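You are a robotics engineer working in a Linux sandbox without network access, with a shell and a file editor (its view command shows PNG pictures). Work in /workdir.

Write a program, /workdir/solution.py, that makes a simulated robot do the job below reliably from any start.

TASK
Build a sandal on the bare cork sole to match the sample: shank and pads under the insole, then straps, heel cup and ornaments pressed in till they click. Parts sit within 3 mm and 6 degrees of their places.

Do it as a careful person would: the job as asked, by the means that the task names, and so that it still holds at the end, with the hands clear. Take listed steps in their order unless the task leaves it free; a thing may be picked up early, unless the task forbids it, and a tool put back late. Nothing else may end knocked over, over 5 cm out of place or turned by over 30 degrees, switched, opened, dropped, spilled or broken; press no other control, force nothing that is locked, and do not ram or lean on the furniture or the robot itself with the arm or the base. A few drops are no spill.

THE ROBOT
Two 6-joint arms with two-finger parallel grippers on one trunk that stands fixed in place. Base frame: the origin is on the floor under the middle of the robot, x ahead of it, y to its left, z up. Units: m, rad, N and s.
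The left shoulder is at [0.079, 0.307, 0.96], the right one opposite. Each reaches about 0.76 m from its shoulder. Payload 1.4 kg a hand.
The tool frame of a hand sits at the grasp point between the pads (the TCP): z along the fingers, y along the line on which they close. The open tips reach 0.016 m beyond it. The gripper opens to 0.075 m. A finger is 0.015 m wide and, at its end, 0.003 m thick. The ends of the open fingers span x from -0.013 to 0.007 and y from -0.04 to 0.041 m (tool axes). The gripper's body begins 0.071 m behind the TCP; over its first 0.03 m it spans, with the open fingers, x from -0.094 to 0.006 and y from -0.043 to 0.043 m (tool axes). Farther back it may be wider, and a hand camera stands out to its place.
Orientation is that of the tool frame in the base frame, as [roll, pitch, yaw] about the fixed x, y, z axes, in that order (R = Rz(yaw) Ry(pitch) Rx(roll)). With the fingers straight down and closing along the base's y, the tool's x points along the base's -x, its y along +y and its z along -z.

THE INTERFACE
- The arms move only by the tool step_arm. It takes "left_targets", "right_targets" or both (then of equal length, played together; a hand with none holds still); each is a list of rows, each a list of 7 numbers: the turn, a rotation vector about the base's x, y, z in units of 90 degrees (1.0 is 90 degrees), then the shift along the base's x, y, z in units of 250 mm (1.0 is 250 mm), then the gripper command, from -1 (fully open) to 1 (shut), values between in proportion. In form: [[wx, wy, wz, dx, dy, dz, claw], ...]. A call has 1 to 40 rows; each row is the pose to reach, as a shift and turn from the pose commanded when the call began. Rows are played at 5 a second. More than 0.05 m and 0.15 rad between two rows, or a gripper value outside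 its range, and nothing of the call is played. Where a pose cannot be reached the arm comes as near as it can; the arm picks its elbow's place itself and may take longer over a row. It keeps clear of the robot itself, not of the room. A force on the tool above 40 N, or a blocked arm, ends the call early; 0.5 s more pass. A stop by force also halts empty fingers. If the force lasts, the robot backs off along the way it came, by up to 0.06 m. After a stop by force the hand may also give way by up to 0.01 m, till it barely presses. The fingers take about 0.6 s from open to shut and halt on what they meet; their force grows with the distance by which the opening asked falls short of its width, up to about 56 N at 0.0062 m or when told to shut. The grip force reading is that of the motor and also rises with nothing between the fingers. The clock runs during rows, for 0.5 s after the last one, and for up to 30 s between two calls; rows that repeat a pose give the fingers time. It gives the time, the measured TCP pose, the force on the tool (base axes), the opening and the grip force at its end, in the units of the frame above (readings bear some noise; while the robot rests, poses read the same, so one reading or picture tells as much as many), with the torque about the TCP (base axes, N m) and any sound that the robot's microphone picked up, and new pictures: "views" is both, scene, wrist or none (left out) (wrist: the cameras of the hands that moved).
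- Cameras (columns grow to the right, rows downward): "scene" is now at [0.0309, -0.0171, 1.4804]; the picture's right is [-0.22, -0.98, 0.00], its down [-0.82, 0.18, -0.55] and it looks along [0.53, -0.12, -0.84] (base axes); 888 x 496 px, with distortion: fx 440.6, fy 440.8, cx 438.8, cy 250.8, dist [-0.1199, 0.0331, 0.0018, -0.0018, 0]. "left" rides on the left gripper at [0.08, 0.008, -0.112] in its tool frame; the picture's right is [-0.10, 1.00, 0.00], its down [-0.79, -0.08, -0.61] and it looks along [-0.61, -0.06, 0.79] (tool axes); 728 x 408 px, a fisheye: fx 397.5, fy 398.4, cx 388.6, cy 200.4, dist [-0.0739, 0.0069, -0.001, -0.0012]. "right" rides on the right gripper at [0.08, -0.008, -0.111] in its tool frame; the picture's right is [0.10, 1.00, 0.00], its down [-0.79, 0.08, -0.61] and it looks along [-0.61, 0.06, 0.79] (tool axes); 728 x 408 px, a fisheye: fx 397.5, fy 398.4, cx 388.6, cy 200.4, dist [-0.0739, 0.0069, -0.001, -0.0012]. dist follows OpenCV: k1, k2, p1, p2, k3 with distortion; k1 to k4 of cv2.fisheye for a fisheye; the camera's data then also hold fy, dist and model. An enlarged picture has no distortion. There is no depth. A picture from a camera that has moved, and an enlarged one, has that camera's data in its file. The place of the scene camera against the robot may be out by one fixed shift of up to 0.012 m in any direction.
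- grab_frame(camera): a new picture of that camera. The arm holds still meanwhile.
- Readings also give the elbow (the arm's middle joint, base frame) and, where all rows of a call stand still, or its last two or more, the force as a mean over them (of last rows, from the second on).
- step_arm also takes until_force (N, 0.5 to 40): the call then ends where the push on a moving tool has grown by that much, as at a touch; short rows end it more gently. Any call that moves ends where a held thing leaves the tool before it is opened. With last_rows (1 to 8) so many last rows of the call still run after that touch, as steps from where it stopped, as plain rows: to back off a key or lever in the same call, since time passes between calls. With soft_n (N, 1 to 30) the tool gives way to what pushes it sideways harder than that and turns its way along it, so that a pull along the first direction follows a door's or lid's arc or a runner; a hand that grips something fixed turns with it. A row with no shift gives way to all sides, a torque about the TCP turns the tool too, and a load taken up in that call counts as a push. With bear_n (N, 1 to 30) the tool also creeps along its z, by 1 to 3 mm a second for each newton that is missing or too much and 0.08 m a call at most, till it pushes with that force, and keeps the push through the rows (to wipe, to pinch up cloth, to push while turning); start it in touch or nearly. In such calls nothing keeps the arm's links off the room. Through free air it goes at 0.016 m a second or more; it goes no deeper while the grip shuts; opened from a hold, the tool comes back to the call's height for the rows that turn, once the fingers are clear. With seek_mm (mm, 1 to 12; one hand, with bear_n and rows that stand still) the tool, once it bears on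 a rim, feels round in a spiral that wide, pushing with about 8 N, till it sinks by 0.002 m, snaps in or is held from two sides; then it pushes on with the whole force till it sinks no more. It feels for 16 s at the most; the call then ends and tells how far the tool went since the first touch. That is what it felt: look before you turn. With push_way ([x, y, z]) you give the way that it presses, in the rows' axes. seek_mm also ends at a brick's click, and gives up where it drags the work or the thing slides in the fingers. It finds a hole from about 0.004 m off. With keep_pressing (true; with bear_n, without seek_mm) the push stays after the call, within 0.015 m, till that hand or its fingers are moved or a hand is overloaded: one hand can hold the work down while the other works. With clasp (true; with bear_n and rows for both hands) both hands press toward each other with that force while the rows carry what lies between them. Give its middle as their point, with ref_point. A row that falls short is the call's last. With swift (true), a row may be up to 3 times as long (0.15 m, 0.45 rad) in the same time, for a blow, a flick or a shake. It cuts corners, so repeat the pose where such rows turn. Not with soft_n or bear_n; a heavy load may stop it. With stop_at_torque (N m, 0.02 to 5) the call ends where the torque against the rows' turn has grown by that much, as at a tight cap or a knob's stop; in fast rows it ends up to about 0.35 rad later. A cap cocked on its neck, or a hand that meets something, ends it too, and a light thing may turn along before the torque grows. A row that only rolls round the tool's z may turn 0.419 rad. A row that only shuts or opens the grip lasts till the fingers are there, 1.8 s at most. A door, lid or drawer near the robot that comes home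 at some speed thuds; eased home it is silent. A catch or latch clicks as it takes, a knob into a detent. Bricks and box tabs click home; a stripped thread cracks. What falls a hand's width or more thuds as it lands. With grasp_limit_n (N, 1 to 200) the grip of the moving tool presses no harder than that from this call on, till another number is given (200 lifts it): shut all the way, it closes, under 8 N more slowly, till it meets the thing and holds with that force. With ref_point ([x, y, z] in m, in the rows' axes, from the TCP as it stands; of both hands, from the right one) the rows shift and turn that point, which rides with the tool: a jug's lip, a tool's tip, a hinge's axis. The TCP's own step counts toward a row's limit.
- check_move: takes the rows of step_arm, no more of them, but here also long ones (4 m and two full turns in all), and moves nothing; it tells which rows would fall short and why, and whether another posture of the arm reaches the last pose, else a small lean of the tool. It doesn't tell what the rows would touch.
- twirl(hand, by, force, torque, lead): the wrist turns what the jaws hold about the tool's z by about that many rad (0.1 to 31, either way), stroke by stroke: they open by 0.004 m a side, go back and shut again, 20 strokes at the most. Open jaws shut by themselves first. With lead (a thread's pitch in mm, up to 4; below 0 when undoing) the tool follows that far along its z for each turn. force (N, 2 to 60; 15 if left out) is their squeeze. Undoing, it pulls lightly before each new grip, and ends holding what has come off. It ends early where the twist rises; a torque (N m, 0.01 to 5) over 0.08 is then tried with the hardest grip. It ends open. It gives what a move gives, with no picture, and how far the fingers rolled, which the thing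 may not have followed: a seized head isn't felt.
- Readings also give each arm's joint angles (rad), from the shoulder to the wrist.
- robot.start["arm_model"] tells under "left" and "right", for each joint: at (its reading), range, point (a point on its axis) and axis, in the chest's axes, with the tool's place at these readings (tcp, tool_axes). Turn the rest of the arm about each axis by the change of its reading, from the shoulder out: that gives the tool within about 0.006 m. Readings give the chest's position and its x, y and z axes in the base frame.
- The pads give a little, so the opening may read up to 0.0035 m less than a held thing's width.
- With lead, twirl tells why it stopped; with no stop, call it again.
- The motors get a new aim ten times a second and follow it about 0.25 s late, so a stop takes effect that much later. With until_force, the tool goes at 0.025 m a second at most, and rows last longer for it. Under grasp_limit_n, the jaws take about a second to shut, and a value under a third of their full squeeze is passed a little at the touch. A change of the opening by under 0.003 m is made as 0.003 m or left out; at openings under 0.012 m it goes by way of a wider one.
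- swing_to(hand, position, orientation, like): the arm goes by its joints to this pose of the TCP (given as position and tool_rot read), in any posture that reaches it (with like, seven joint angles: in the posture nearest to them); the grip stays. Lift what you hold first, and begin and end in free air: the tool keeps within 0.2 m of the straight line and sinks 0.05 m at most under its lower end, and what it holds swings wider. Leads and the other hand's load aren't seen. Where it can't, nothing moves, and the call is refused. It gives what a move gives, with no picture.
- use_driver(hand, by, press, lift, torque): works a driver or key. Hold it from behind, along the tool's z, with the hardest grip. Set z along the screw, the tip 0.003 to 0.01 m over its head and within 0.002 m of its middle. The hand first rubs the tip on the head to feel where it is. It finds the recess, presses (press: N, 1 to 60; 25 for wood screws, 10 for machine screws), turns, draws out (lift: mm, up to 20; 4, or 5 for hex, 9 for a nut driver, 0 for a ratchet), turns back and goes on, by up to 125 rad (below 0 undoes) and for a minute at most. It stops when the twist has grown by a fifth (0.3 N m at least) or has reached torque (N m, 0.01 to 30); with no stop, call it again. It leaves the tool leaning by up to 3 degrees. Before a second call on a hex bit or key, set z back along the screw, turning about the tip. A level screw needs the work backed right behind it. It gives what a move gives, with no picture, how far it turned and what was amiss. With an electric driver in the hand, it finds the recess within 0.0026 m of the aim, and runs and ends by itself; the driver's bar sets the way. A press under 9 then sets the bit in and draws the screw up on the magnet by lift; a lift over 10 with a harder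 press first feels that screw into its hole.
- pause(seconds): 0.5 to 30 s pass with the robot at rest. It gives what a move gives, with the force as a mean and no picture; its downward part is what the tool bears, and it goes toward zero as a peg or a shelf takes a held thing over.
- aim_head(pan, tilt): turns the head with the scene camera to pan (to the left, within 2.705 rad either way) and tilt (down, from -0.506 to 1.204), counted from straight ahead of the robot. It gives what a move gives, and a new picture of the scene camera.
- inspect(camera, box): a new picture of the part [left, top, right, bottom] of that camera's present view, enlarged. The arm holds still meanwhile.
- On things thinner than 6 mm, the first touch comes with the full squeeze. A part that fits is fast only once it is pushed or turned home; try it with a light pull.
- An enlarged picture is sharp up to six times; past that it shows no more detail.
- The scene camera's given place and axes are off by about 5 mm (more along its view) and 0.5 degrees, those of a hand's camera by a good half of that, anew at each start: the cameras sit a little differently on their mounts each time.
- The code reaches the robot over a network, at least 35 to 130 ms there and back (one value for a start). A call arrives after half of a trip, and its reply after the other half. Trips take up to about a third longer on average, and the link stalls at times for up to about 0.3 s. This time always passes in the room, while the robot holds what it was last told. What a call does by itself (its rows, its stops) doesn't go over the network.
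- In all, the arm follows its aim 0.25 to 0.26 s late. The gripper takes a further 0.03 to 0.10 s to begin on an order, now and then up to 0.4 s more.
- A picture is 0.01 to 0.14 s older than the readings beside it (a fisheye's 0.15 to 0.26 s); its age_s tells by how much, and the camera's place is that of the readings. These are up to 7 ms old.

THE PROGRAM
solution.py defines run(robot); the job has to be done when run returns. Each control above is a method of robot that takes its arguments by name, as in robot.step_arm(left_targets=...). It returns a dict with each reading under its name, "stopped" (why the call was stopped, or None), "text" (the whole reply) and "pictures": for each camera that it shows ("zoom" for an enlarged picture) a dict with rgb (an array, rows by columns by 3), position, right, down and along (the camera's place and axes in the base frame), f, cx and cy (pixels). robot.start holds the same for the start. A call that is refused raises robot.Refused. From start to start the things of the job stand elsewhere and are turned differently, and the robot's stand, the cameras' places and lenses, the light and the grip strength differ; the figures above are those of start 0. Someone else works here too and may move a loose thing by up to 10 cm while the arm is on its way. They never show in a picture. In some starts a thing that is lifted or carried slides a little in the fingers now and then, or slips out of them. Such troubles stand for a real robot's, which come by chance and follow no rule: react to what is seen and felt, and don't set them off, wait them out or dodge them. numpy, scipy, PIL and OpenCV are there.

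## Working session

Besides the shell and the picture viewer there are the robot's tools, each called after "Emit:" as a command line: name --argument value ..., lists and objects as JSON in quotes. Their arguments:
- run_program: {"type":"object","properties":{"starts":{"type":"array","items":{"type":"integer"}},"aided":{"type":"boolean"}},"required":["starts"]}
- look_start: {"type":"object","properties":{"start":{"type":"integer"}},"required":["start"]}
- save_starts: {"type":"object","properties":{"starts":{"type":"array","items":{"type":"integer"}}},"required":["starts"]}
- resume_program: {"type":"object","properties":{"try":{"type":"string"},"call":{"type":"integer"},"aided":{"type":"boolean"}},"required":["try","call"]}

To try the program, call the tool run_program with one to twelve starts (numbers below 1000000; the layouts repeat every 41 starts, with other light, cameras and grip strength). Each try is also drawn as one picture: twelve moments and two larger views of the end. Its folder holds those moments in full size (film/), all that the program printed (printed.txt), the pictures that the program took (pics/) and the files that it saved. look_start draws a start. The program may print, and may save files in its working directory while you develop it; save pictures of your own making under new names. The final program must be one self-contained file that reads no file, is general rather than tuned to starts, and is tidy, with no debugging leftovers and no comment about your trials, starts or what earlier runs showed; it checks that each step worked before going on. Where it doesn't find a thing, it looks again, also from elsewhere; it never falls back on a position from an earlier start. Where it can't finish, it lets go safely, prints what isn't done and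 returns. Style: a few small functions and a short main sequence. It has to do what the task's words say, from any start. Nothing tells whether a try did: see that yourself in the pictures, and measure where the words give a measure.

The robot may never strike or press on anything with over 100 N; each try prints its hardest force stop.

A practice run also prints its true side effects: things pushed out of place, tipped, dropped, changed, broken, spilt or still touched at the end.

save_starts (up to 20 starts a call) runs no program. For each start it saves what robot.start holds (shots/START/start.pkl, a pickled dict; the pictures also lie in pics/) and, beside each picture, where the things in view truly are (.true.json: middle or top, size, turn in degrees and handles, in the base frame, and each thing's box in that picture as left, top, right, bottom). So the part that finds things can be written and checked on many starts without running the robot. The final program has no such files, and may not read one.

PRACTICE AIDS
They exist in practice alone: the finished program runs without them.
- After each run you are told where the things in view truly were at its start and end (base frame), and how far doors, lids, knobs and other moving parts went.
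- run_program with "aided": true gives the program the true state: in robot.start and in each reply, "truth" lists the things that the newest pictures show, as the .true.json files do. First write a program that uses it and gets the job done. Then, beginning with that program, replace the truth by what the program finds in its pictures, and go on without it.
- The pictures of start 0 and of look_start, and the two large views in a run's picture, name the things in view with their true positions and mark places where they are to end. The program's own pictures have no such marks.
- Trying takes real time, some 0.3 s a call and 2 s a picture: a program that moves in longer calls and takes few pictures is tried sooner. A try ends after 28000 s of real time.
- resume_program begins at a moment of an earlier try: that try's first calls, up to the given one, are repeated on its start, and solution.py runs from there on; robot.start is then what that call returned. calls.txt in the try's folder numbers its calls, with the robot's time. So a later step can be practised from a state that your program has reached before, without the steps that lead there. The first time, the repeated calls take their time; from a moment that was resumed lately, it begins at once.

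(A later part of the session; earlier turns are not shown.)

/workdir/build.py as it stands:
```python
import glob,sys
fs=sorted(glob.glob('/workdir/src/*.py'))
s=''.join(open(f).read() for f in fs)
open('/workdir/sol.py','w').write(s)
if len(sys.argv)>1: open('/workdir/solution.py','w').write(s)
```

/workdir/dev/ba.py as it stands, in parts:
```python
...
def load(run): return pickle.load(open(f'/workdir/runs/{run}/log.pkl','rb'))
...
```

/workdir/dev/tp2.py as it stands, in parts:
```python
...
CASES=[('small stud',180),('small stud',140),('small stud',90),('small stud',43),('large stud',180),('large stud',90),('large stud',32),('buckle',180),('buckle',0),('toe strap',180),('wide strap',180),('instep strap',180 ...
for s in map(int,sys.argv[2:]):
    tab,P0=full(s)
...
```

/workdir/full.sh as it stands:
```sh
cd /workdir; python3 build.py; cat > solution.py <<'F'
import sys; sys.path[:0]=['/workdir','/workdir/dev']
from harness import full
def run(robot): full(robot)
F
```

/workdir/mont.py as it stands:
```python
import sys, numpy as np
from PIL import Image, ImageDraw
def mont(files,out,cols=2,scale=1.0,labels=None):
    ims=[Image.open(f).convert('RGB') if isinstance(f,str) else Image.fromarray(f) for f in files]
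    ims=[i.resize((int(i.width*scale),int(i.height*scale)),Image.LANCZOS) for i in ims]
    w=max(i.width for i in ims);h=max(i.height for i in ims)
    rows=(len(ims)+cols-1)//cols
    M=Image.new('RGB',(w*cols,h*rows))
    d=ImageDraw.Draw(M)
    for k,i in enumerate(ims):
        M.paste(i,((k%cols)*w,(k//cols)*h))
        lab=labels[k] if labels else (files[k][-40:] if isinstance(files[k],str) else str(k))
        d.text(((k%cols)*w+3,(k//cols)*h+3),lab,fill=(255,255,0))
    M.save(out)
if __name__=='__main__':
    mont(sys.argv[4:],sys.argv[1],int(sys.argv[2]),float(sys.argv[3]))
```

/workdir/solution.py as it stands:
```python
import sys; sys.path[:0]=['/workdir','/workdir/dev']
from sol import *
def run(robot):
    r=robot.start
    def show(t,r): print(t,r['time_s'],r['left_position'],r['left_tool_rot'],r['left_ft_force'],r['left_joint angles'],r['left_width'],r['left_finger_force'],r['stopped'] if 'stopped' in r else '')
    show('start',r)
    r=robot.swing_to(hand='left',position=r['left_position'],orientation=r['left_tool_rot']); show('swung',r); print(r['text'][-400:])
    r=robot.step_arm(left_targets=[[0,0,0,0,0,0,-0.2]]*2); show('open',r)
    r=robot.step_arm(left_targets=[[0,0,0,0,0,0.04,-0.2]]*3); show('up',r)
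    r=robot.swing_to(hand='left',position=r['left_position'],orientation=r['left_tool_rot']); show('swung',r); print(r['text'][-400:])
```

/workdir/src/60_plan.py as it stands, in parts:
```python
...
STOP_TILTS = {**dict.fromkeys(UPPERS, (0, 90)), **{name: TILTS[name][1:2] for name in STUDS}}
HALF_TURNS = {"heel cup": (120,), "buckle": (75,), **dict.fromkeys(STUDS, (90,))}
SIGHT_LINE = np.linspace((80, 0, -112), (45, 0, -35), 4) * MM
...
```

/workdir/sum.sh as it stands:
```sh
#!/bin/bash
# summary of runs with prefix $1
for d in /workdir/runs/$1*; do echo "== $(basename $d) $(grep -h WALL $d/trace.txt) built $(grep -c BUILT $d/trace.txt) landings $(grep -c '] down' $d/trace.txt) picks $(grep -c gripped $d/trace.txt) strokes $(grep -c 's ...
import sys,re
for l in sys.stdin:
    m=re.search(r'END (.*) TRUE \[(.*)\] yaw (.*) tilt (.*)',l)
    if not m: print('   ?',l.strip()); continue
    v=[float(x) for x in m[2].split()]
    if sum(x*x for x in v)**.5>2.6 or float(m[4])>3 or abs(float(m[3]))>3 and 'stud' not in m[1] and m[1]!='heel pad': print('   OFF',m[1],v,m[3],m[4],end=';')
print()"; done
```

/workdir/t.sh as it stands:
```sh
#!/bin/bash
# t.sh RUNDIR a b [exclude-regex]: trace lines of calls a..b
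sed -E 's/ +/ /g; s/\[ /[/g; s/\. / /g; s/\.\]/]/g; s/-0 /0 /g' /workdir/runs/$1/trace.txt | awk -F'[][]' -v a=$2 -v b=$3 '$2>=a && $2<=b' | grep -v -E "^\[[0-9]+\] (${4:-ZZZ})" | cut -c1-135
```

```bash
cd /workdir && sed -i 's/"buckle": (75,)/"buckle": (75, 82)/' src/60_plan.py && python3 build.py && cd dev && sed -i "s/^for s in map/if len(sys.argv)>2 and sys.argv[-1][0]=='[': CASES=eval(sys.argv.pop())\nfor s in map/" tp2.py && python3 tp2.py 1 3 9 5 8 "[('buckle',180)]*2"; python3 tf2.py 055_start4 055_start0 055_start1 055_start7 2>&1 | cut -c1-250; ls ../runs | grep 055
```

```text
3 buckle 180 (0.52,-0.03) free 39  l45>44[91],r45>44[91],l45>44[91],r45>44[91],l45>44[91] LOOP 13 s
3 buckle 180 (0.60,-0.15) free 28  r45>44[91],l45>44[91],r45>44[91],l45>44[91],r45>44[91] LOOP 11 s
9 buckle 180 (0.71,-0.39) free 9  FAIL no hand can get at 9 s
9 buckle 180 (0.55,-0.32) free 62  r45>44[91],r45>44[91],r45>44[91],r45>44[91],r45>44[91] LOOP 9 s
5 buckle 180 (0.60,-0.34) free 8  r45>44[91],r45>44[91],r45>44[91],r45>44[91],r45>44[91] LOOP 10 s
5 buckle 180 (0.62,-0.47) free 27  FAIL no hand can get at 9 s
8 buckle 180 (0.51,-0.50) free 26  r45>44[91],r45>44[91],r45>44[91],r45>44[91],r45>44[91] LOOP 11 s
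8 buckle 180 (0.42,-0.41) free 2  r45>44[91],r45>44[91],r45>44[91],r45>44[91],r45>44[91] LOOP 11 s
055_start4 [ 0.28 -0.48  0.7   0.72] 14 s stand 0.89/1 | sign 0.85/-1 | large st 0.15/-1 !!
055_start0 [ 0.38 -0.73  0.8   0.47] 15 s stand 0.94/-1 | sign 0.68/2
055_start1 [ 0.27 -0.63  0.69  0.57] 13 s stand 0.92/4 | sign 0.67/0
055_start7 [ 0.24 -0.52  0.66  0.68] 16 s sole 0.16/-1 !! | sample 0.56/19 !! | insole 0.04/-1 !! | buckle 0.38/-1 !! | shank 0.00/-1 !! | heel pad 0.62/19 !! | forefoot 0.66/18 !! | stand 0.65/23 !! | sign 0.00/-1 !! | heel cup 0.70/20 !! | toe stra
055_start0
055_start1
055_start10
055_start2
055_start4
055_start7
055_start8
055_start9
```

```bash
cd /workdir && ./sum.sh 055 3 | cut -c1-200; ./t.sh 055_start7 0 80 'calibration' | head -30; cd dev; python3 tf2.py 055_start7
```

```text
== 055_start0 [708] WALL 1479 built 8 landings 23 picks 18 strokes 2
[554] TROUBLE the small stud is not where it was
[601] TROUBLE the small stud is not at its place
[603] TROUBLE the arm is held up
   OFF small stud [-16.9, -0.8, 3.4] -85.0 131;   OFF buckle [105.9, -343.9, -54.9] -9.0 0;   OFF large stud [50.4, -310.1, -94.6] -73.0 0;
== 055_start1 [273] WALL 513 built 3 landings 3 picks 5 strokes 3
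[191] TROUBLE it slipped out of the fingers
[218] TROUBLE the insole is not where it was
[222] TROUBLE the insole is not where it was
   OFF insole [-96.0, 239.0, -20.1] -8.0 17;   OFF toe strap [-125.6, 31.2, -33.2] 13.0 90;   OFF wide strap [-161.6, -182.9, -34.1] -78.0 90;   OFF instep strap [150.0, -448.1, -49.2] 47.0 90;   OFF 
== 055_start10 [748] WALL 1197 built 1 landings 6 picks 8 strokes 30
[163] TROUBLE the heel pad does not sit right
[262] TROUBLE the heel pad does not sit right
[362] TROUBLE the heel pad does not sit right
   OFF forefoot pad [167.4, 455.1, -22.6] 56.0 0;   OFF insole [-58.0, 315.0, -17.1] -10.0 0;   OFF toe strap [101.1, 1.2, -33.2] -89.0 90;   OFF wide strap [90.9, -469.9, -34.1] -68.0 90;   OFF inste
== 055_start2 [549] WALL 1113 built 11 landings 13 picks 16 strokes 4
[242] TROUBLE the toe strap is not where it was

== 055_start4 [666] WALL 1309 built 9 landings 17 picks 14 strokes 4
[612] TROUBLE the buckle is not where it was
[628] TROUBLE the buckle is not where it was
[665] TROUBLE the buckle is nowhere to be seen
   OFF buckle [62.9, -307.9, -70.9] 20.0 16;   OFF large stud [-68.6, -383.1, -94.6] 86.0 0;
== 055_start7 [953] WALL 1473 built 1 landings 9 picks 11 strokes 39
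[220] TROUBLE the heel pad does not sit right
[237] TROUBLE the heel pad is not held as it should be
[337] TROUBLE the heel pad does not sit right
   OFF forefoot pad [-173.5, 119.1, -22.6] -64.0 0;   OFF insole [-124.0, 240.0, -17.1] -2.0 0;   OFF toe strap [-104.2, -2.8, -33.2] 73.0 90;   OFF wide strap [108.3, -449.0, -34.1] -71.0 90;   OFF i
== 055_start8 [585] WALL 1170 built 11 landings 12 picks 17 strokes 5

== 055_start9 [864] WALL 1742 built 8 landings 11 picks 19 strokes 0
[337] TROUBLE the hand does not get to the instep strap
[351] TROUBLE the hand does not get to the instep strap
[365] TROUBLE the hand does not get to the instep strap
   OFF small stud [11.1, -205.8, -54.6] -66.0 0;   OFF buckle [112.9, -372.9, -54.9] -40.0 0;   OFF large stud [-39.6, -219.1, -94.6] 3.0 0;
[59] residuals [0.9 0.5 0.6 0.7 0.5 0.4]
[59] sample [-12.3 2 -0.6] heel p [-14.9 0.3 0.5] forefo [-13.2 1.7 0.5] stand [-16.4 6.4 0 ] heel c [-14.2 4.6 1.3] wide s [-18.7 7.1 
[59] CHECKPOINT calibrated t 127.4 wall 167
[62] stand r q 0.92 n 360 [4.8 -5.4 -0.7 0 -0.2 -0.1]
[62] wide strap r q 0.94 n 105 [9.4 -7 -0.1 -0.3 0.1 -1.6]
[62] scan [54.8 -20 74 ] {'buckle': array([514., -251., 761]), 'large stud': array([419., -193., 748])}
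[64] stand r q 0.92 n 316 [-1.9 1.1 -0.3 -0.1 0.3 0 ]
[64] heel cup r q 0.88 n 422 [-0.6 -4 -1.5 0 0.4 -0.2]
[64] buckle r q 0.74 n 288 [-1.4 1.1 -2.5 0.1 0 -0.8]
[64] large stud r q 0.95 n 418 [-2.9 1 0.4 0 -0.1 0.3]
[64] scan [34.8 -20 74 ] {}
[67] stand r q 0.82 n 267 [1.8 -3.9 -0.5 0.4 0 -0.1]
[67] wide strap r q 0.75 n 437 [-0.5 -3.7 -3.2 -0.4 0.2 -2.2]
[67] instep strap r q 0.89 n 460 [4.8 -10.2 -1.6 -0.9 0.1 2.1]
[67] buckle r q 0.76 n 396 [1.2 -3.5 -2.3 -0.4 0.1 -0.7]
[67] large stud r q 0.00 n 0 [0 0 0 0 0 0]
[67] scan [54.8 -38.4 74 ] {}
[69] stand r q 0.81 n 240 [-0.5 0.6 -0.3 0 0.2 -0.1]
[69] heel cup r q 0.00 n 0 [0 0 0 0 0 0]
[69] instep strap r q 0.90 n 408 [1.7 0.7 -1.6 -0.1 0.1 -0.3]
[69] large stud r q 0.00 n 0 [0 0 0 0 0 0]
[69] scan [34.8 -38.4 74 ] {}
[72] sample r q 0.87 n 221 [0.9 0.6 -1.6 0 0 0.5]
[72] stand r q 0.69 n 250 [-7.4 3.5 -3.1 0.7 -0.3 0.6]
[72] small stud r q 0.67 n 413 [3.6 -2.9 -0.4 0.1 0.1 -0.1]
[72] buckle r q 0.05 n 322 [-23.5 8.8 -0.6 0 0 -1.8]
[72] large stud r q 0.87 n 399 [4.1 1 1 -0.1 -0.2 0.1]
[72] scan [54.8 -1.6 74 ] {}
[75] forefoot pad r q 0.93 n 209 [-0.1 -2.7 -0.3 0.1 0 1.3]
[75] heel cup r q 0.92 n 361 [2.6 -3.5 0.5 -0.3 0.2 -0.4]
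055_start7 [ 0.24 -0.52  0.66  0.68] 14 s sole 0.16/-1 !! | sample 0.56/19 !! | insole 0.04/-1 !! | buckle 0.38/-1 !! | shank 0.00/-1 !! | heel pad 0.62/19 !! | forefoot 0.66/18 !! | stand 0.65/23 !! | sign 0.00/-1 !! | heel cup 0.70/20 !! | toe stra 0.86/20 !! | wide str 0.69/25 !! | instep s 0.68/24 !! | large st 0.01/-1 !! | small st 0.74/21 !!
```

View /workdir/v/m.png

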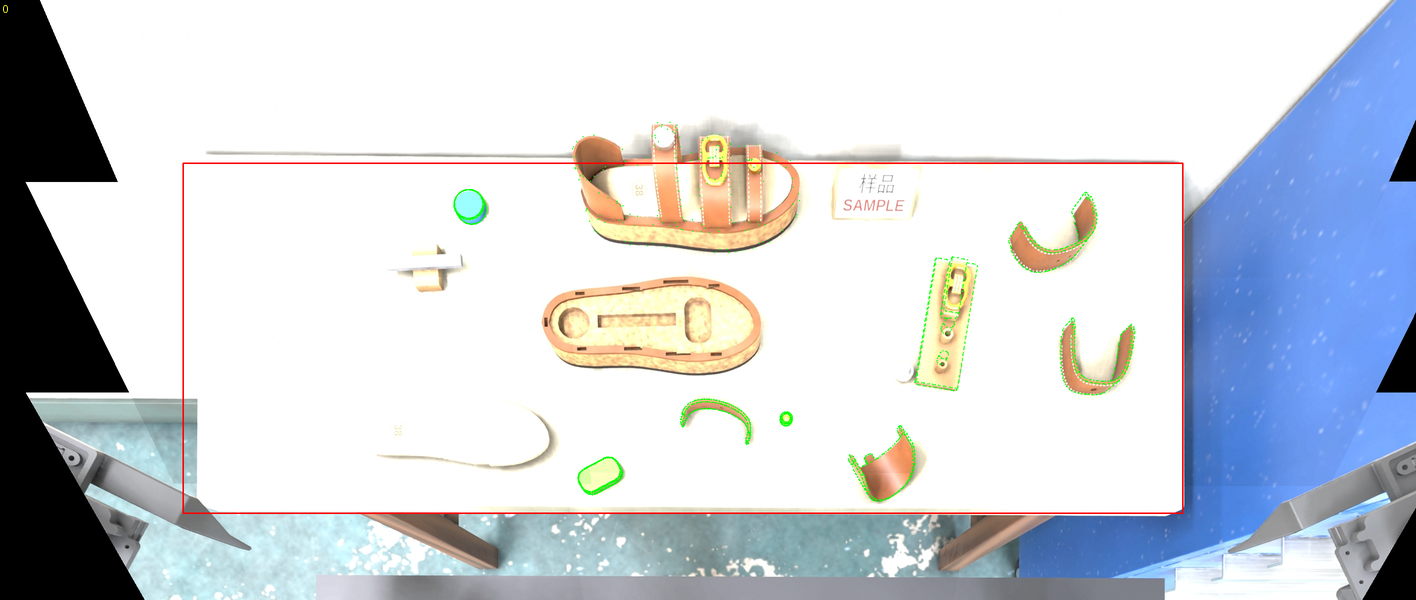

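```bash
cd /workdir && cp -r src bak/src_057 && ./full.sh && df -h /workdir | tail -1
```

```text
/dev/vda        252G  9.3G   72G  12% /
```

Emit:
run_program --starts '[0,1,3,4,5,6,7,9,10,11]' --aided true

```text
start 0: the program ran to its end; ended at 1668 s after 804 calls; force stops 0; side effects: none; picture: runs/057_start0/film.png
truly, at the start (base frame, m): cork sole middle [0.569, -0.141, 0.757], turned -180.0 degrees; shoe shank middle [0.586, 0.181, 0.755], turned -157.0 degrees; heel pad middle [0.698, 0.248, 0.744], turned 167.0 degrees; forefoot pad middle [0.513, 0.262, 0.744], turned -31.0 degrees; leather insole middle [0.44, 0.148, 0.756], turned 174.0 degrees; heel cup middle [0.467, -0.15, 0.763], turned 0.0 degrees; toe strap middle [0.549, -0.358, 0.749], turned 146.0 degrees; wide strap middle [0.453, -0.045, 0.757], turned -147.0 degrees; instep strap middle [0.441, -0.559, 0.753], turned 77.0 degrees; small dome stud middle [0.449, -0.228, 0.747], turned 29.0 degrees; sandal buckle middle [0.673, -0.518, 0.762], turned 172.0 degrees; large dome stud middle [0.617, -0.432, 0.747], turned -72.0 degrees; shank block middle [0.586, 0.181, 0.746], turned -67.0 degrees
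truly, at the end (base frame, m): cork sole middle [0.565, -0.144, 0.757], turned -178.0 degrees; heel pad middle [0.563, -0.054, 0.766], turned 140.0 degrees; leather insole middle [0.565, -0.144, 0.773], turned -178.0 degrees; heel cup middle [0.563, -0.045, 0.793], turned -179.0 degrees; toe strap middle [0.564, -0.218, 0.782], turned -178.0 degrees; wide strap middle [0.567, -0.174, 0.791], turned 1.0 degrees; instep strap middle [0.566, -0.122, 0.802], turned -179.0 degrees; small dome stud middle [0.564, -0.218, 0.802], turned 17.0 degrees; sandal buckle middle [0.501, -0.407, 0.754], turned 113.0 degrees; large dome stud middle [0.617, -0.432, 0.747], turned -72.0 degrees
heel cup: the robot refused: row 1 steps farther than a row can; nothing moved
buckle: the robot refused: row 1 steps farther than a row can; nothing moved
buckle: the robot refused: row 1 steps farther than a row can; nothing moved
buckle: the robot refused: row 1 steps farther than a row can; nothing moved
buckle: the robot refused: row 1 steps farther than a row can; nothing moved
buckle: the robot refused: row 1 steps farther than a row can; nothing moved
buckle: the buckle is not held as it should be
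buckle: the buckle is nowhere to be seen
Stopped: the buckle could not be fitted. Not fitted: buckle, large stud.

start 1: the program did not end by itself; ended at 1022 s after 520 calls; force stops 0; side effects: sd instep stud is still touched; picture: runs/057_start1/film.png
truly, at the start (base frame, m): cork sole middle [0.469, -0.041, 0.757], turned -180.0 degrees; shoe shank middle [0.551, 0.269, 0.755], turned 153.0 degrees; heel pad middle [0.648, 0.252, 0.744], turned 70.0 degrees; forefoot pad middle [0.463, 0.159, 0.744], turned -9.0 degrees; leather insole middle [0.344, 0.203, 0.756], turned 174.0 degrees; heel cup middle [0.467, -0.251, 0.763], turned 175.0 degrees; toe strap middle [0.341, -0.083, 0.749], turned 13.0 degrees; wide strap middle [0.309, -0.253, 0.757], turned -78.0 degrees; instep strap middle [0.621, -0.466, 0.753], turned -133.0 degrees; small dome stud middle [0.367, -0.228, 0.747], turned -10.0 degrees; sandal buckle middle [0.601, -0.367, 0.762], turned 178.0 degrees; large dome stud middle [0.514, -0.439, 0.747], turned -109.0 degrees; insole rest middle [0.344, 0.204, 0.747], turned -96.0 degrees; vacuum flask middle [0.4, -0.82, 1.086], turned 0.0 degrees; ornament stand middle [0.564, -0.366, 0.749], turned -92.0 degrees; shank block middle [0.551, 0.269, 0.746], turned -117.0 degrees
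truly, at the end (base frame, m): cork sole middle [0.469, -0.042, 0.757], turned 180.0 degrees; shoe shank middle [0.47, -0.024, 0.768], turned 0.0 degrees; forefoot pad middle [0.467, -0.096, 0.766], turned 180.0 degrees; leather insole middle [0.469, -0.042, 0.773], turned 180.0 degrees; heel cup middle [0.47, 0.058, 0.793], turned 180.0 degrees; toe strap middle [0.466, -0.116, 0.782], turned 0.0 degrees; wide strap middle [0.47, -0.072, 0.791], turned 180.0 degrees; instep strap middle [0.471, -0.02, 0.802], turned 180.0 degrees; small dome stud middle [0.466, -0.116, 0.802], turned 18.0 degrees; sandal buckle middle [0.47, -0.072, 0.818], turned 179.0 degrees; large dome stud middle [0.47, -0.019, 0.851], turned 158.0 degrees; finished sandal middle [0.614, 0.021, 0.795], turned 174.0 degrees; insole rest middle [0.344, 0.204, 0.747], turned -96.0 degrees; sample sign middle [0.64, -0.255, 0.765], turned -90.0 degrees; shank block middle [0.551, 0.269, 0.746], turned -117.0 degrees; ornament stand middle [0.564, -0.366, 0.749], turned -92.0 degrees
toe strap: the toe strap is not where it was

start 3: the program ran to its end; ended at 77 s after 33 calls; force stops 0; side effects: none; picture: runs/057_start3/film.png
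truly, at the start (base frame, m): cork sole middle [0.476, 0.166, 0.757], turned 178.0 degrees; shoe shank middle [0.53, 0.484, 0.755], turned -173.0 degrees; heel pad middle [0.478, 0.376, 0.744], turned -152.0 degrees; forefoot pad middle [0.651, 0.325, 0.744], turned 135.0 degrees; leather insole middle [0.33, 0.388, 0.756], turned 178.0 degrees; heel cup middle [0.504, -0.032, 0.763], turned 7.0 degrees; toe strap middle [0.355, 0.108, 0.749], turned 164.0 degrees; wide strap middle [0.356, 0.201, 0.757], turned -176.0 degrees; instep strap middle [0.398, -0.244, 0.753], turned -48.0 degrees; small dome stud middle [0.503, -0.273, 0.747], turned -101.0 degrees; sandal buckle middle [0.515, -0.116, 0.762], turned -171.0 degrees; large dome stud middle [0.333, -0.119, 0.747], turned -137.0 degrees; insole rest middle [0.331, 0.389, 0.747], turned -92.0 degrees; ornament stand middle [0.478, -0.121, 0.749], turned -81.0 degrees; finished sandal middle [0.603, 0.153, 0.795], turned 179.0 degrees; shank block middle [0.53, 0.484, 0.746], turned -83.0 degrees
truly, at the end (base frame, m): cork sole middle [0.476, 0.166, 0.757], turned 178.0 degrees; shoe shank middle [0.53, 0.484, 0.755], turned -173.0 degrees; heel pad middle [0.478, 0.376, 0.744], turned -152.0 degrees; forefoot pad middle [0.651, 0.325, 0.744], turned 135.0 degrees; leather insole middle [0.33, 0.388, 0.756], turned 178.0 degrees; heel cup middle [0.504, -0.032, 0.763], turned 7.0 degrees; toe strap middle [0.355, 0.108, 0.749], turned 164.0 degrees; wide strap middle [0.356, 0.201, 0.757], turned -176.0 degrees; instep strap middle [0.398, -0.244, 0.753], turned -48.0 degrees; small dome stud middle [0.503, -0.273, 0.747], turned -101.0 degrees; sandal buckle middle [0.515, -0.116, 0.762], turned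 -171.0 degrees; large dome stud middle [0.333, -0.119, 0.747], turned -137.0 degrees; vacuum flask middle [0.4, -0.62, 1.086], turned 0.0 degrees; flask cup middle [0.4, -0.62, 1.192], turned 0.0 degrees
Stopped: the arm was stopped. Not fitted: shank, heel pad, forefoot pad, insole, toe strap, wide strap, instep strap, heel cup, small stud, buckle, large stud.

start 4: the program ran to its end; ended at 1592 s after 710 calls; force stops 0; side effects: sd instep stud on the floor; picture: runs/057_start4/film.png
truly, at the start (base frame, m): cork sole middle [0.468, 0.121, 0.757], turned -179.0 degrees; shoe shank middle [0.535, 0.368, 0.755], turned -179.0 degrees; heel pad middle [0.629, 0.344, 0.744], turned 153.0 degrees; forefoot pad middle [0.362, 0.176, 0.744], turned -10.0 degrees; leather insole middle [0.36, 0.393, 0.756], turned 176.0 degrees; heel cup middle [0.5, -0.072, 0.763], turned -67.0 degrees; toe strap middle [0.367, -0.145, 0.749], turned 89.0 degrees; wide strap middle [0.342, 0.011, 0.757], turned 39.0 degrees; instep strap middle [0.647, -0.28, 0.753], turned -4.0 degrees; small dome stud middle [0.418, -0.058, 0.747], turned -82.0 degrees; sandal buckle middle [0.548, -0.251, 0.762], turned -157.0 degrees; large dome stud middle [0.4, -0.24, 0.747], turned 87.0 degrees; vacuum flask middle [0.4, -0.67, 1.086], turned 0.0 degrees; insole rest middle [0.361, 0.394, 0.747], turned -94.0 degrees; finished sandal middle [0.59, 0.118, 0.795], turned -179.0 degrees; ornament stand middle [0.513, -0.265, 0.749], turned -67.0 degrees
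truly, at the end (base frame, m): cork sole middle [0.466, 0.121, 0.757], turned -179.0 degrees; shoe shank middle [0.467, 0.137, 0.768], turned -179.0 degrees; forefoot pad middle [0.466, 0.067, 0.766], turned 1.0 degrees; leather insole middle [0.466, 0.12, 0.773], turned -179.0 degrees; heel cup middle [0.465, 0.22, 0.793], turned -179.0 degrees; toe strap middle [0.465, 0.047, 0.782], turned -179.0 degrees; wide strap middle [0.468, 0.091, 0.791], turned 1.0 degrees; instep strap middle [0.468, 0.143, 0.802], turned 1.0 degrees; small dome stud middle [0.465, 0.047, 0.802], turned -66.0 degrees; sandal buckle middle [0.468, 0.091, 0.818], turned -180.0 degrees; large dome stud middle [0.546, 0.922, 0.007], turned -113.0 degrees; insole rest middle [0.361, 0.394, 0.747], turned -94.0 degrees; vacuum flask middle [0.4, -0.67, 1.086], turned 0.0 degrees; flask cup middle [0.4, -0.67, 1.192], turned 0.0 degrees
buckle: the robot refused: row 1 steps farther than a row can; nothing moved
large stud: the large stud is not held as it should be
large stud: the large stud is not where it was
large stud: the robot refused: row 1 steps farther than a row can; nothing moved
large stud: the large stud is not where it was
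large stud: it slipped out of the fingers
large stud: the large stud is nowhere to be seen
Stopped: the large stud could not be fitted. Not fitted: large stud.

start 5: the program ran to its end; ended at 1062 s after 556 calls; force stops 0; side effects: none; picture: runs/057_start5/film.png
truly, at the start (base frame, m): cork sole middle [0.469, -0.091, 0.757], turned -180.0 degrees; shoe shank middle [0.462, 0.169, 0.755], turned -174.0 degrees; heel pad middle [0.553, 0.22, 0.744], turned -76.0 degrees; forefoot pad middle [0.371, 0.332, 0.744], turned 178.0 degrees; leather insole middle [0.36, 0.187, 0.756], turned 175.0 degrees; heel cup middle [0.56, -0.279, 0.763], turned 119.0 degrees; toe strap middle [0.368, -0.093, 0.749], turned -60.0 degrees; wide strap middle [0.494, -0.562, 0.757], turned 99.0 degrees; instep strap middle [0.416, -0.358, 0.753], turned 154.0 degrees; small dome stud middle [0.334, -0.505, 0.747], turned -56.0 degrees; sandal buckle middle [0.633, -0.394, 0.762], turned 179.0 degrees; large dome stud middle [0.323, -0.469, 0.747], turned -7.0 degrees; insole rest middle [0.361, 0.188, 0.747], turned -95.0 degrees; shank block middle [0.462, 0.169, 0.746], turned -84.0 degrees; finished sandal middle [0.606, 0.017, 0.795], turned -178.0 degrees; ornament stand middle [0.595, -0.394, 0.749], turned -91.0 degrees
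truly, at the end (base frame, m): cork sole middle [0.469, -0.091, 0.757], turned 180.0 degrees; shoe shank middle [0.47, -0.073, 0.768], turned 180.0 degrees; forefoot pad middle [0.468, -0.145, 0.766], turned 1.0 degrees; leather insole middle [0.469, -0.092, 0.773], turned -180.0 degrees; heel cup middle [0.47, 0.009, 0.793], turned 180.0 degrees; toe strap middle [0.467, -0.165, 0.782], turned 0.0 degrees; wide strap middle [0.471, -0.121, 0.791], turned 180.0 degrees; instep strap middle [0.471, -0.069, 0.802], turned 180.0 degrees; small dome stud middle [0.467, -0.165, 0.802], turned 22.0 degrees; sandal buckle middle [0.471, -0.121, 0.818], turned 179.0 degrees; large dome stud middle [0.471, -0.069, 0.842], turned 82.0 degrees; insole rest middle [0.361, 0.188, 0.747], turned -95.0 degrees

start 6: the program ran to its end; ended at 73 s after 30 calls; force stops 0; side effects: none; picture: runs/057_start6/film.png
truly, at the start (base frame, m): cork sole middle [0.48, 0.275, 0.757], turned -178.0 degrees; shoe shank middle [0.511, 0.541, 0.755], turned -153.0 degrees; heel pad middle [0.357, 0.368, 0.744], turned 175.0 degrees; forefoot pad middle [0.373, 0.425, 0.744], turned -1.0 degrees; leather insole middle [0.364, 0.585, 0.756], turned -173.0 degrees; heel cup middle [0.381, 0.234, 0.763], turned 89.0 degrees; toe strap middle [0.554, -0.221, 0.749], turned -86.0 degrees; wide strap middle [0.559, 0.023, 0.757], turned -83.0 degrees; instep strap middle [0.317, -0.178, 0.753], turned -97.0 degrees; small dome stud middle [0.532, -0.15, 0.747], turned 81.0 degrees; sandal buckle middle [0.455, 0.003, 0.762], turned 178.0 degrees; large dome stud middle [0.391, -0.146, 0.747], turned -155.0 degrees; vacuum flask middle [0.4, -0.52, 1.086], turned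 0.0 degrees; mug middle [0.36, -0.68, 1.007], turned 150.0 degrees; ornament stand middle [0.417, 0.004, 0.749], turned -92.0 degrees; top tool chest drawer middle [0.367, -0.75, 0.872], slid to 0.0 (shut 0.0, open 0.375)
truly, at the end (base frame, m): cork sole middle [0.48, 0.275, 0.757], turned -178.0 degrees; shoe shank middle [0.511, 0.541, 0.755], turned -153.0 degrees; heel pad middle [0.357, 0.368, 0.744], turned 175.0 degrees; forefoot pad middle [0.373, 0.425, 0.744], turned -1.0 degrees; leather insole middle [0.364, 0.585, 0.756], turned -173.0 degrees; heel cup middle [0.381, 0.234, 0.763], turned 89.0 degrees; toe strap middle [0.554, -0.221, 0.749], turned -86.0 degrees; wide strap middle [0.559, 0.023, 0.757], turned -83.0 degrees; instep strap middle [0.317, -0.178, 0.753], turned -97.0 degrees; small dome stud middle [0.532, -0.15, 0.747], turned 81.0 degrees; sandal buckle middle [0.455, 0.003, 0.762], turned 178.0 degrees; large dome stud middle [0.391, -0.146, 0.747], turned -155.0 degrees; vacuum flask middle [0.4, -0.52, 1.086], turned 0.0 degrees; flask cup middle [0.4, -0.52, 1.192], turned 0.0 degrees; mug middle [0.36, -0.68, 1.007], turned 150.0 degrees; insole rest middle [0.364, 0.586, 0.747], turned -83.0 degrees
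truly, parts that move: top tool chest drawer slides from 0 (shut) to 375 (open) mm: 0 at the start, 0 to 0 on the way, 0 at the end; second tool chest drawer slides from 0 (shut) to 375 (open) mm: 0 at the start, 0 to 0 on the way, 0 at the end
Stopped: there is no clear way. Not fitted: shank, heel pad, forefoot pad, insole, toe strap, wide strap, instep strap, heel cup, small stud, buckle, large stud.

start 7: the program ran to its end; ended at 1490 s after 710 calls; force stops 0; side effects: none; picture: runs/057_start7/film.png
truly, at the start (base frame, m): cork sole middle [0.476, 0.107, 0.757], turned -178.0 degrees; shoe shank middle [0.553, 0.379, 0.755], turned -177.0 degrees; heel pad middle [0.627, 0.329, 0.744], turned 88.0 degrees; forefoot pad middle [0.304, 0.172, 0.744], turned 118.0 degrees; leather insole middle [0.352, 0.347, 0.756], turned -180.0 degrees; heel cup middle [0.307, -0.165, 0.763], turned -61.0 degrees; toe strap middle [0.372, 0.03, 0.749], turned 75.0 degrees; wide strap middle [0.587, -0.372, 0.757], turned -69.0 degrees; instep strap middle [0.446, -0.422, 0.753], turned -94.0 degrees; small dome stud middle [0.373, -0.052, 0.747], turned -19.0 degrees; sandal buckle middle [0.526, -0.252, 0.762], turned 170.0 degrees; large dome stud middle [0.431, -0.193, 0.747], turned -151.0 degrees; insole rest middle [0.353, 0.349, 0.747], turned -90.0 degrees; ornament stand middle [0.489, -0.246, 0.749], turned -100.0 degrees; shank block middle [0.553, 0.379, 0.746], turned -87.0 degrees; sample sign middle [0.64, -0.155, 0.765], turned -90.0 degrees
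truly, at the end (base frame, m): cork sole middle [0.475, 0.107, 0.757], turned -179.0 degrees; shoe shank middle [0.476, 0.125, 0.768], turned -179.0 degrees; heel pad middle [0.474, 0.197, 0.766], turned -153.0 degrees; forefoot pad middle [0.476, 0.054, 0.766], turned -178.0 degrees; leather insole middle [0.476, 0.107, 0.773], turned -178.0 degrees; heel cup middle [0.474, 0.207, 0.793], turned -178.0 degrees; toe strap middle [0.475, 0.033, 0.782], turned -178.0 degrees; wide strap middle [0.478, 0.077, 0.791], turned -179.0 degrees; instep strap middle [0.477, 0.129, 0.802], turned 1.0 degrees; small dome stud middle [0.475, 0.033, 0.802], turned 90.0 degrees; sandal buckle middle [0.478, 0.077, 0.818], turned -179.0 degrees; large dome stud middle [0.477, 0.129, 0.842], turned -87.0 degrees; insole rest middle [0.353, 0.349, 0.747], turned -90.0 degrees; vacuum flask middle [0.4, -0.72, 1.086], turned 0.0 degrees
toe strap: it slipped out of the fingers
buckle: the robot refused: row 1 steps farther than a row can; nothing moved
buckle: the robot refused: row 1 steps farther than a row can; nothing moved

start 9: the program ran to its end; ended at 1646 s after 738 calls; force stops 0; side effects: none; picture: runs/057_start9/film.png
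truly, at the start (base frame, m): cork sole middle [0.533, 0.033, 0.757], turned -177.0 degrees; shoe shank middle [0.507, 0.289, 0.755], turned 157.0 degrees; heel pad middle [0.678, 0.275, 0.744], turned 119.0 degrees; forefoot pad middle [0.605, 0.254, 0.744], turned -142.0 degrees; leather insole middle [0.409, 0.303, 0.756], turned 175.0 degrees; heel cup middle [0.402, -0.129, 0.763], turned -131.0 degrees; toe strap middle [0.423, 0.111, 0.749], turned 119.0 degrees; wide strap middle [0.569, -0.191, 0.757], turned 9.0 degrees; instep strap middle [0.435, -0.354, 0.753], turned 64.0 degrees; small dome stud middle [0.539, -0.245, 0.747], turned 114.0 degrees; sandal buckle middle [0.643, -0.371, 0.762], turned 141.0 degrees; large dome stud middle [0.49, -0.165, 0.747], turned 4.0 degrees; insole rest middle [0.41, 0.304, 0.747], turned -95.0 degrees; shank block middle [0.507, 0.289, 0.746], turned -113.0 degrees; finished sandal middle [0.662, 0.008, 0.795], turned -176.0 degrees; sample sign middle [0.69, -0.205, 0.765], turned -90.0 degrees
truly, at the end (base frame, m): cork sole middle [0.53, 0.033, 0.757], turned -179.0 degrees; shoe shank middle [0.531, 0.051, 0.768], turned 1.0 degrees; heel pad middle [0.528, 0.123, 0.766], turned 136.0 degrees; forefoot pad middle [0.531, -0.02, 0.766], turned -179.0 degrees; leather insole middle [0.53, 0.033, 0.773], turned -178.0 degrees; heel cup middle [0.528, 0.133, 0.793], turned -179.0 degrees; toe strap middle [0.529, -0.04, 0.782], turned 2.0 degrees; wide strap middle [0.532, 0.004, 0.791], turned 2.0 degrees; instep strap middle [0.531, 0.056, 0.802], turned -179.0 degrees; small dome stud middle [0.529, -0.04, 0.802], turned 60.0 degrees; sandal buckle middle [0.532, 0.004, 0.818], turned -179.0 degrees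; large dome stud middle [0.531, 0.056, 0.842], turned -25.0 degrees; insole rest middle [0.41, 0.304, 0.747], turned -95.0 degrees
small stud: the small stud is not where it was
small stud: the small stud is not at its place
small stud: the robot refused: row 1 steps farther than a row can; nothing moved
small stud: no hand can get at the small stud
small stud: there is no clear way
buckle: the robot refused: row 1 steps farther than a row can; nothing moved
large stud: the robot refused: row 1 steps farther than a row can; nothing moved

start 10: the program ran to its end; ended at 1125 s after 593 calls; force stops 0; side effects: none; picture: runs/057_start10/film.png
truly, at the start (base frame, m): cork sole middle [0.362, -0.074, 0.757], turned -179.0 degrees; shoe shank middle [0.502, 0.154, 0.755], turned -156.0 degrees; heel pad middle [0.574, 0.153, 0.744], turned 15.0 degrees; forefoot pad middle [0.53, 0.327, 0.744], turned 57.0 degrees; leather insole middle [0.304, 0.241, 0.756], turned 171.0 degrees; heel cup middle [0.356, -0.269, 0.763], turned -13.0 degrees; toe strap middle [0.462, -0.147, 0.749], turned 92.0 degrees; wide strap middle [0.455, -0.574, 0.757], turned 113.0 degrees; instep strap middle [0.299, -0.457, 0.753], turned -107.0 degrees; small dome stud middle [0.283, -0.207, 0.747], turned -102.0 degrees; sandal buckle middle [0.497, -0.413, 0.762], turned 148.0 degrees; large dome stud middle [0.302, -0.351, 0.747], turned 3.0 degrees; insole rest middle [0.305, 0.242, 0.747], turned -99.0 degrees; shank block middle [0.502, 0.154, 0.746], turned -66.0 degrees; finished sandal middle [0.567, -0.071, 0.795], turned -179.0 degrees; ornament stand middle [0.466, -0.393, 0.749], turned -122.0 degrees
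truly, at the end (base frame, m): cork sole middle [0.362, -0.074, 0.757], turned -179.0 degrees; shoe shank middle [0.363, -0.057, 0.768], turned -179.0 degrees; heel pad middle [0.36, 0.016, 0.766], turned -153.0 degrees; forefoot pad middle [0.363, -0.128, 0.766], turned 2.0 degrees; leather insole middle [0.362, -0.074, 0.773], turned -179.0 degrees; heel cup middle [0.361, 0.026, 0.793], turned -179.0 degrees; toe strap middle [0.361, -0.148, 0.782], turned -179.0 degrees; wide strap middle [0.364, -0.104, 0.791], turned -179.0 degrees; instep strap middle [0.363, -0.052, 0.802], turned 1.0 degrees; small dome stud middle [0.361, -0.148, 0.802], turned -56.0 degrees; sandal buckle middle [0.364, -0.104, 0.818], turned -179.0 degrees; large dome stud middle [0.363, -0.052, 0.842], turned 80.0 degrees; insole rest middle [0.305, 0.242, 0.747], turned -99.0 degrees

start 11: the program ran to its end; ended at 1198 s after 594 calls; force stops 0; side effects: none; picture: runs/057_start11/film.png
truly, at the start (base frame, m): cork sole middle [0.469, -0.091, 0.757], turned -180.0 degrees; shoe shank middle [0.581, 0.212, 0.755], turned -177.0 degrees; heel pad middle [0.347, 0.043, 0.744], turned -71.0 degrees; forefoot pad middle [0.591, 0.157, 0.744], turned 141.0 degrees; leather insole middle [0.343, 0.231, 0.756], turned 177.0 degrees; heel cup middle [0.475, -0.341, 0.763], turned -9.0 degrees; toe strap middle [0.36, -0.09, 0.749], turned 94.0 degrees; wide strap middle [0.553, -0.544, 0.757], turned 33.0 degrees; instep strap middle [0.368, -0.353, 0.753], turned 99.0 degrees; small dome stud middle [0.494, -0.241, 0.747], turned -24.0 degrees; sandal buckle middle [0.617, -0.432, 0.762], turned -177.0 degrees; large dome stud middle [0.626, -0.38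, 0.747], turned -96.0 degrees; insole rest middle [0.343, 0.232, 0.747], turned -93.0 degrees; shank block middle [0.581, 0.212, 0.746], turned -87.0 degrees; finished sandal middle [0.61, -0.104, 0.795], turned -177.0 degrees; vacuum flask middle [0.4, -0.87, 1.086], turned 0.0 degrees
truly, at the end (base frame, m): cork sole middle [0.466, -0.091, 0.757], turned -179.0 degrees; shoe shank middle [0.467, -0.073, 0.768], turned -179.0 degrees; heel pad middle [0.464, -0.001, 0.766], turned -75.0 degrees; forefoot pad middle [0.467, -0.145, 0.766], turned 2.0 degrees; leather insole middle [0.466, -0.091, 0.773], turned -179.0 degrees; heel cup middle [0.465, 0.009, 0.793], turned -179.0 degrees; toe strap middle [0.466, -0.165, 0.782], turned 1.0 degrees; wide strap middle [0.469, -0.121, 0.791], turned -179.0 degrees; instep strap middle [0.468, -0.069, 0.802], turned -179.0 degrees; small dome stud middle [0.466, -0.164, 0.803], turned -65.0 degrees; sandal buckle middle [0.469, -0.121, 0.818], turned -179.0 degrees; large dome stud middle [0.468, -0.069, 0.842], turned -96.0 degrees; insole rest middle [0.343, 0.232, 0.747], turned -93.0 degrees
large stud: the robot refused: row 1 steps farther than a row can; nothing moved
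```

```bash
cd /workdir; ./sum.sh 057 0 | cut -c1-160; tail -5 runs/057_start1/printed.txt; tail -4 runs/057_start1/calls.txt | cut -c1-300; tail -4 runs/057_start1/trace.txt| cut -c1-200; ls runs/057_start1 | grep -v jpg; dmesg 2>/dev/null | tail -3; grep -h -B3 "robot refused" runs/057_start{11,7}/trace.txt | cut -c1-160
```

```text
== 057_start0 [798] WALL 1622 built 9 landings 18 picks 25 strokes 0
   OFF buckle [-66.7, -233.0, -62.9] -69.0 90;   OFF large stud [50.8, -310.2, -94.6] -74.0 0;
== 057_start1  built 10 landings 10 picks 18 strokes 3

== 057_start10 [593] WALL 1165 built 11 landings 17 picks 18 strokes 3

== 057_start11 [593] WALL 1198 built 11 landings 13 picks 20 strokes 2

== 057_start3 [33] WALL 133 built 0 landings 0 picks 0 strokes 0
   OFF shank [51.8, 300.9, -13.1] 9.0 0;   OFF heel pad [-1.8, 119.6, -22.6] 30.0 0;   OFF forefoot pad [177.2, 213.1, -22.6] -43.0 0;   OFF insole [-146.0, 222
== 057_start4 [708] WALL 1523 built 10 landings 13 picks 20 strokes 1
   OFF large stud [78.4, 778.9, -834.6] 66.0 180;
== 057_start5 [556] WALL 1117 built 11 landings 13 picks 18 strokes 3

== 057_start6 [30] WALL 134 built 0 landings 0 picks 0 strokes 0
   OFF shank [30.0, 248.8, -13.1] 25.0 0;   OFF heel pad [-120.5, 2.6, -22.6] -7.0 0;   OFF forefoot pad [-108.5, 204.1, -22.6] -3.0 0;   OFF insole [-116.0, 31
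== 057_start7 [708] WALL 1530 built 11 landings 18 picks 20 strokes 1

== 057_start9 [735] WALL 1678 built 11 landings 17 picks 22 strokes 0

toe strap: the toe strap is not where it was
517 1016.4 s step_arm
518 1016.5 s inspect
519 1021.4 s step_arm
520 1021.5 s inspect
[518] sole r q 0.80 n 677 [-0.1  0.9  1.2  0.3  0.1  0.2]
[518] carrier r q 0.67 n 286 [-0.2  0.1 -0.1 -0.1  0.2 -0.2]
[518] aim [  0.9  -1.2 -11.6  -8.5 -12.2   0.2] miss 2.9 tilt 14.6 TRUE [ 1.  -0.1 11.8] yaw -22.0 tilt 2
[520] hold large stud r q 0.78 n 576 [-0.2  0.1 -1.1 -0.1 -0.1  0. ]
calls.txt
film
film.png
fits.pkl
pics
printed.txt
solution.py
state103.pkl
state162.pkl
state213.pkl
state274.pkl
state329.pkl
state376.pkl
state422.pkl
state468.pkl
state48.pkl
state500.pkl
state78.pkl
trace.txt
[545] pressed 24 [-5.7 -0.6 -3.8 -0.3  1.2  0.3] [0.4, 0.6, 20.7] 0 TRUE [-2.  -0.1  4.4] yaw 83.0 tilt 4
[546] pressed 28 [-5.  -0.5 -7.5 -0.3  1.2  0.1] [1.2, -0.8, 24.5] 0 TRUE [-0.  -0.1  2.4] yaw 82.0 tilt 8
[547] pressed 32 [ -6.7  -0.2 -12.2  -0.1   2.    0.3] [1.7, 0.4, 27.0] 0 TRUE [-0.  -0.1  2.4] yaw 82.0 tilt 8
[547] TROUBLE the robot refused: row 1 steps farther than a row can; nothing moved
--
[568] pressed 19 [-4.2 -1.3 -4.2 -0.7  0.6 -0.1] [-0.9, -0.1, 16.1] 0 TRUE [-0.1  0.1  2.1] yaw -1.0 tilt 0
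[569] pressed 24 [-6.4 -2.2 -7.7 -1.   1.1  0. ] [0.5, 0.9, 21.4] 0 TRUE [-0.1  0.1  2.1] yaw -1.0 tilt 0
[571] pressed 28 [ 0.4  0.6  2.6 -0.3 -0.8 -0.4] [-1.0, 0.3, 2.3] 0 TRUE [0.9 1.1 2.1] yaw -1.0 tilt 0
[571] TROUBLE the robot refused: row 1 steps farther than a row can; nothing moved
--
[604] pressed 12 [-2.6 -0.5 -1.8 -0.3  0.4  0.1] [-0.9, 0.3, 10.2] 0 TRUE [-0.1  0.1  2.1] yaw 0.0 tilt 0
[605] pressed 19 [-4.4 -0.9 -4.5 -0.4  1.   0.4] [-1.2, 0.3, 16.4] 0 TRUE [-0.1  0.1  2.1] yaw 0.0 tilt 0
[607] pressed 24 [ 0.9  0.3  2.8 -0.3 -0.8 -0.2] [-2.7, -0.3, 1.6] 0 TRUE [0.9 0.1 2.1] yaw 0.0 tilt 0
[607] TROUBLE the robot refused: row 1 steps farther than a row can; nothing moved
```

```bash
cd /workdir && cat dev/tr.py | cut -c1-260; ./t.sh 057_start3 0 40; ./t.sh 057_start6 0 40; python3 - <<'E'
import pickle,sys,numpy as np
np.set_printoptions(precision=3,suppress=True,linewidth=200)
L=pickle.load(open('/workdir/runs/057_start3/log.pkl','rb'))
for e in L[26:34]:
    if e['call']!='inspect': print(e['n'],e['call'],list(e['args'])[:1],e.get('stopped'),e['right_position'],e['right_joint angles'],e['right_elbow'],e['right_ft_force'],[l for l in e['text'].split('\n') if ':' not in l[:25]][:3])
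E
```

```text
import sys,pickle
run,name,a,b=sys.argv[1],sys.argv[2],int(sys.argv[3]),int(sys.argv[4])
L=pickle.load(open(f'/workdir/runs/{run}/log.pkl','rb')); last=None
for n,e in enumerate(L[:b+1]):
    if n<a or e['call']=='inspect': continue
    t=[(t['centre'],t['yaw'],t['tilt']) for t in e.get('truth') or [] if name in t['name'] and 'rest' not in t['name'] and 'block' not in t['name']]
    s='left' if 'left_targets' in e['args'] or e['args'].get('hand')=='left' else 'right'
    print(n,s[0],*t,'|',e.get(s+'_position'),e.get(s+'_tool_rot'),e.get(s+'_width'),e.get(s+'_finger_force'),e.get(s+'_ft_force'),e.get('heard',''),(e.get('stopped') or '')[:50])
[18] calibration l q 0.96 n 679 [-2.3 29.8 -4.8 0.5 1.8 1.9]
[21] calibration l q 0.95 n 585 [-1.1 -6.1 -3.2 -0.9 2.3 -0.3]
[23] calibration l q 0.94 n 648 [-3.7 0.4 0.1 0.2 0.5 0 ]
[25] calibration l q 0.92 n 617 [0 -4.3 -0.7 -0.3 0.5 -0.2]
[28] calibration l q 0.95 n 665 [0.7 4.3 -1.3 -0.2 -0.5 0.3]
[30] calibration l q 0.96 n 643 [-2.2 0.9 0.7 0.1 -0.1 -0.1]
[33] END shank TRUE [51.8 300.9 -13.1] yaw 9.0 tilt 0
[33] END heel pad TRUE [-1.8 119.6 -22.6] yaw 30.0 tilt 0
[33] END forefoot pad TRUE [177.2 213.1 -22.6] yaw -43.0 tilt 0
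[33] END insole TRUE [-146 222 -17.1] yaw 0.0 tilt 0
[33] END toe strap TRUE [-116 16.1 -33.2] yaw -14.0 tilt 90
[33] END wide strap TRUE [-120.6 65.1 -34.1] yaw 6.0 tilt 90
[33] END instep strap TRUE [-80.8 -432 -49.2] yaw -46.0 tilt 90
[33] END heel cup TRUE [23.7 -297.2 -30.1] yaw 9.0 tilt 90
[33] END small stud TRUE [32 -364.9 -54.6] yaw 81.0 tilt 0
[33] END buckle TRUE [38.4 -251.9 -54.9] yaw 11.0 tilt 0
[33] END large stud TRUE [-145.8 -307 -94.6] yaw 45.0 tilt 0
[33] WALL 133
[16] calibration l q 0.90 n 770 [-15 -0.7 -2.6 1.1 2 2.8]
[19] calibration l q 0.95 n 649 [0.1 -3.2 1.5 -1.5 -1 -0.4]
[22] calibration l q 0.93 n 618 [1.8 0.3 -0.2 0.3 0.1 0.5]
[25] calibration l q 0.83 n 667 [-0.2 1 0.6 -0.1 0 -0.1]
[27] calibration l q 0.96 n 669 [-0.7 -1.1 -0.8 0 -0.4 0 ]
[29] calibration l q 0.96 n 671 [1.3 -1.2 0 0.2 0 0.1]
[30] END shank TRUE [30 248.8 -13.1] yaw 25.0 tilt 0
[30] END heel pad TRUE [-120.5 2.6 -22.6] yaw -7.0 tilt 0
[30] END forefoot pad TRUE [-108.5 204.1 -22.6] yaw -3.0 tilt 0
[30] END insole TRUE [-116 310 -17.1] yaw 5.0 tilt 0
[30] END toe strap TRUE [73.8 -421.8 -33.2] yaw -88.0 tilt 90
[30] END wide strap TRUE [76.3 -222 -34.1] yaw -85.0 tilt 90
[30] END instep strap TRUE [-164.2 -475.2 -49.2] yaw 81.0 tilt 90
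[30] END heel cup TRUE [-96.3 -140.2 -30.1] yaw 87.0 tilt 90
[30] END small stud TRUE [51.8 -350.8 -54.6] yaw 79.0 tilt 0
[30] END buckle TRUE [-27.7 -242 -54.9] yaw -4.0 tilt 0
[30] END large stud TRUE [-90.2 -443.2 -94.6] yaw 23.0 tilt 0
[30] WALL 134
26 step_arm ['left_targets'] None [0.1154, -0.4078, 1.0292] [-1.093, -0.55, 0.0, 2.002, 1.496, 1.574, 0.003] [0.006, -0.1951, 1.1849] [0.4, -0.3, 0.6] ["left joints allow a turn about the tool's z of: [1.396, -2.967]"]
27 step_arm ['left_targets'] None [0.1154, -0.4078, 1.0292] [-1.093, -0.55, 0.0, 2.002, 1.496, 1.574, 0.003] [0.006, -0.1951, 1.1849] [-0.2, 0.2, 1.0] ["left joints allow a turn about the tool's z of: [0.349, -3.84]"]
29 step_arm ['left_targets'] None [0.1154, -0.4078, 1.0292] [-1.093, -0.55, 0.0, 2.002, 1.496, 1.574, 0.003] [0.006, -0.1951, 1.1849] [-0.7, -0.5, 0.2] ["left joints allow a turn about the tool's z of: [1.571, -2.618]"]
31 step_arm ['left_targets'] None [0.1154, -0.4078, 1.0292] [-1.093, -0.55, 0.0, 2.002, 1.496, 1.574, 0.003] [0.006, -0.1951, 1.1849] [-0.6, -0.3, -0.7] ['left hand out of reach, approached as far as the arm can: row 10 (row 10: joint 4 at its end (1 is at the shoulder); short by 0.01 m and 0.017 rad)', "left joints allow a turn about the tool's z of: [0.175, -1.396]"]
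32 swing_to ['hand'] None [0.1154, -0.4078, 1.0292] [-1.093, -0.55, 0.0, 2.002, 1.496, 1.574, 0.003] [0.006, -0.1951, 1.1849] [-0.3, -0.3, 0.3] []
33 step_arm ['left_targets'] None [0.1154, -0.4078, 1.0292] [-1.093, -0.55, 0.0, 2.004, 1.496, 1.574, 0.003] [0.006, -0.1951, 1.1849] [-0.4, 0.3, 0.0] ["left joints allow a turn about the tool's z of: [0.0, 0.0]"]
```

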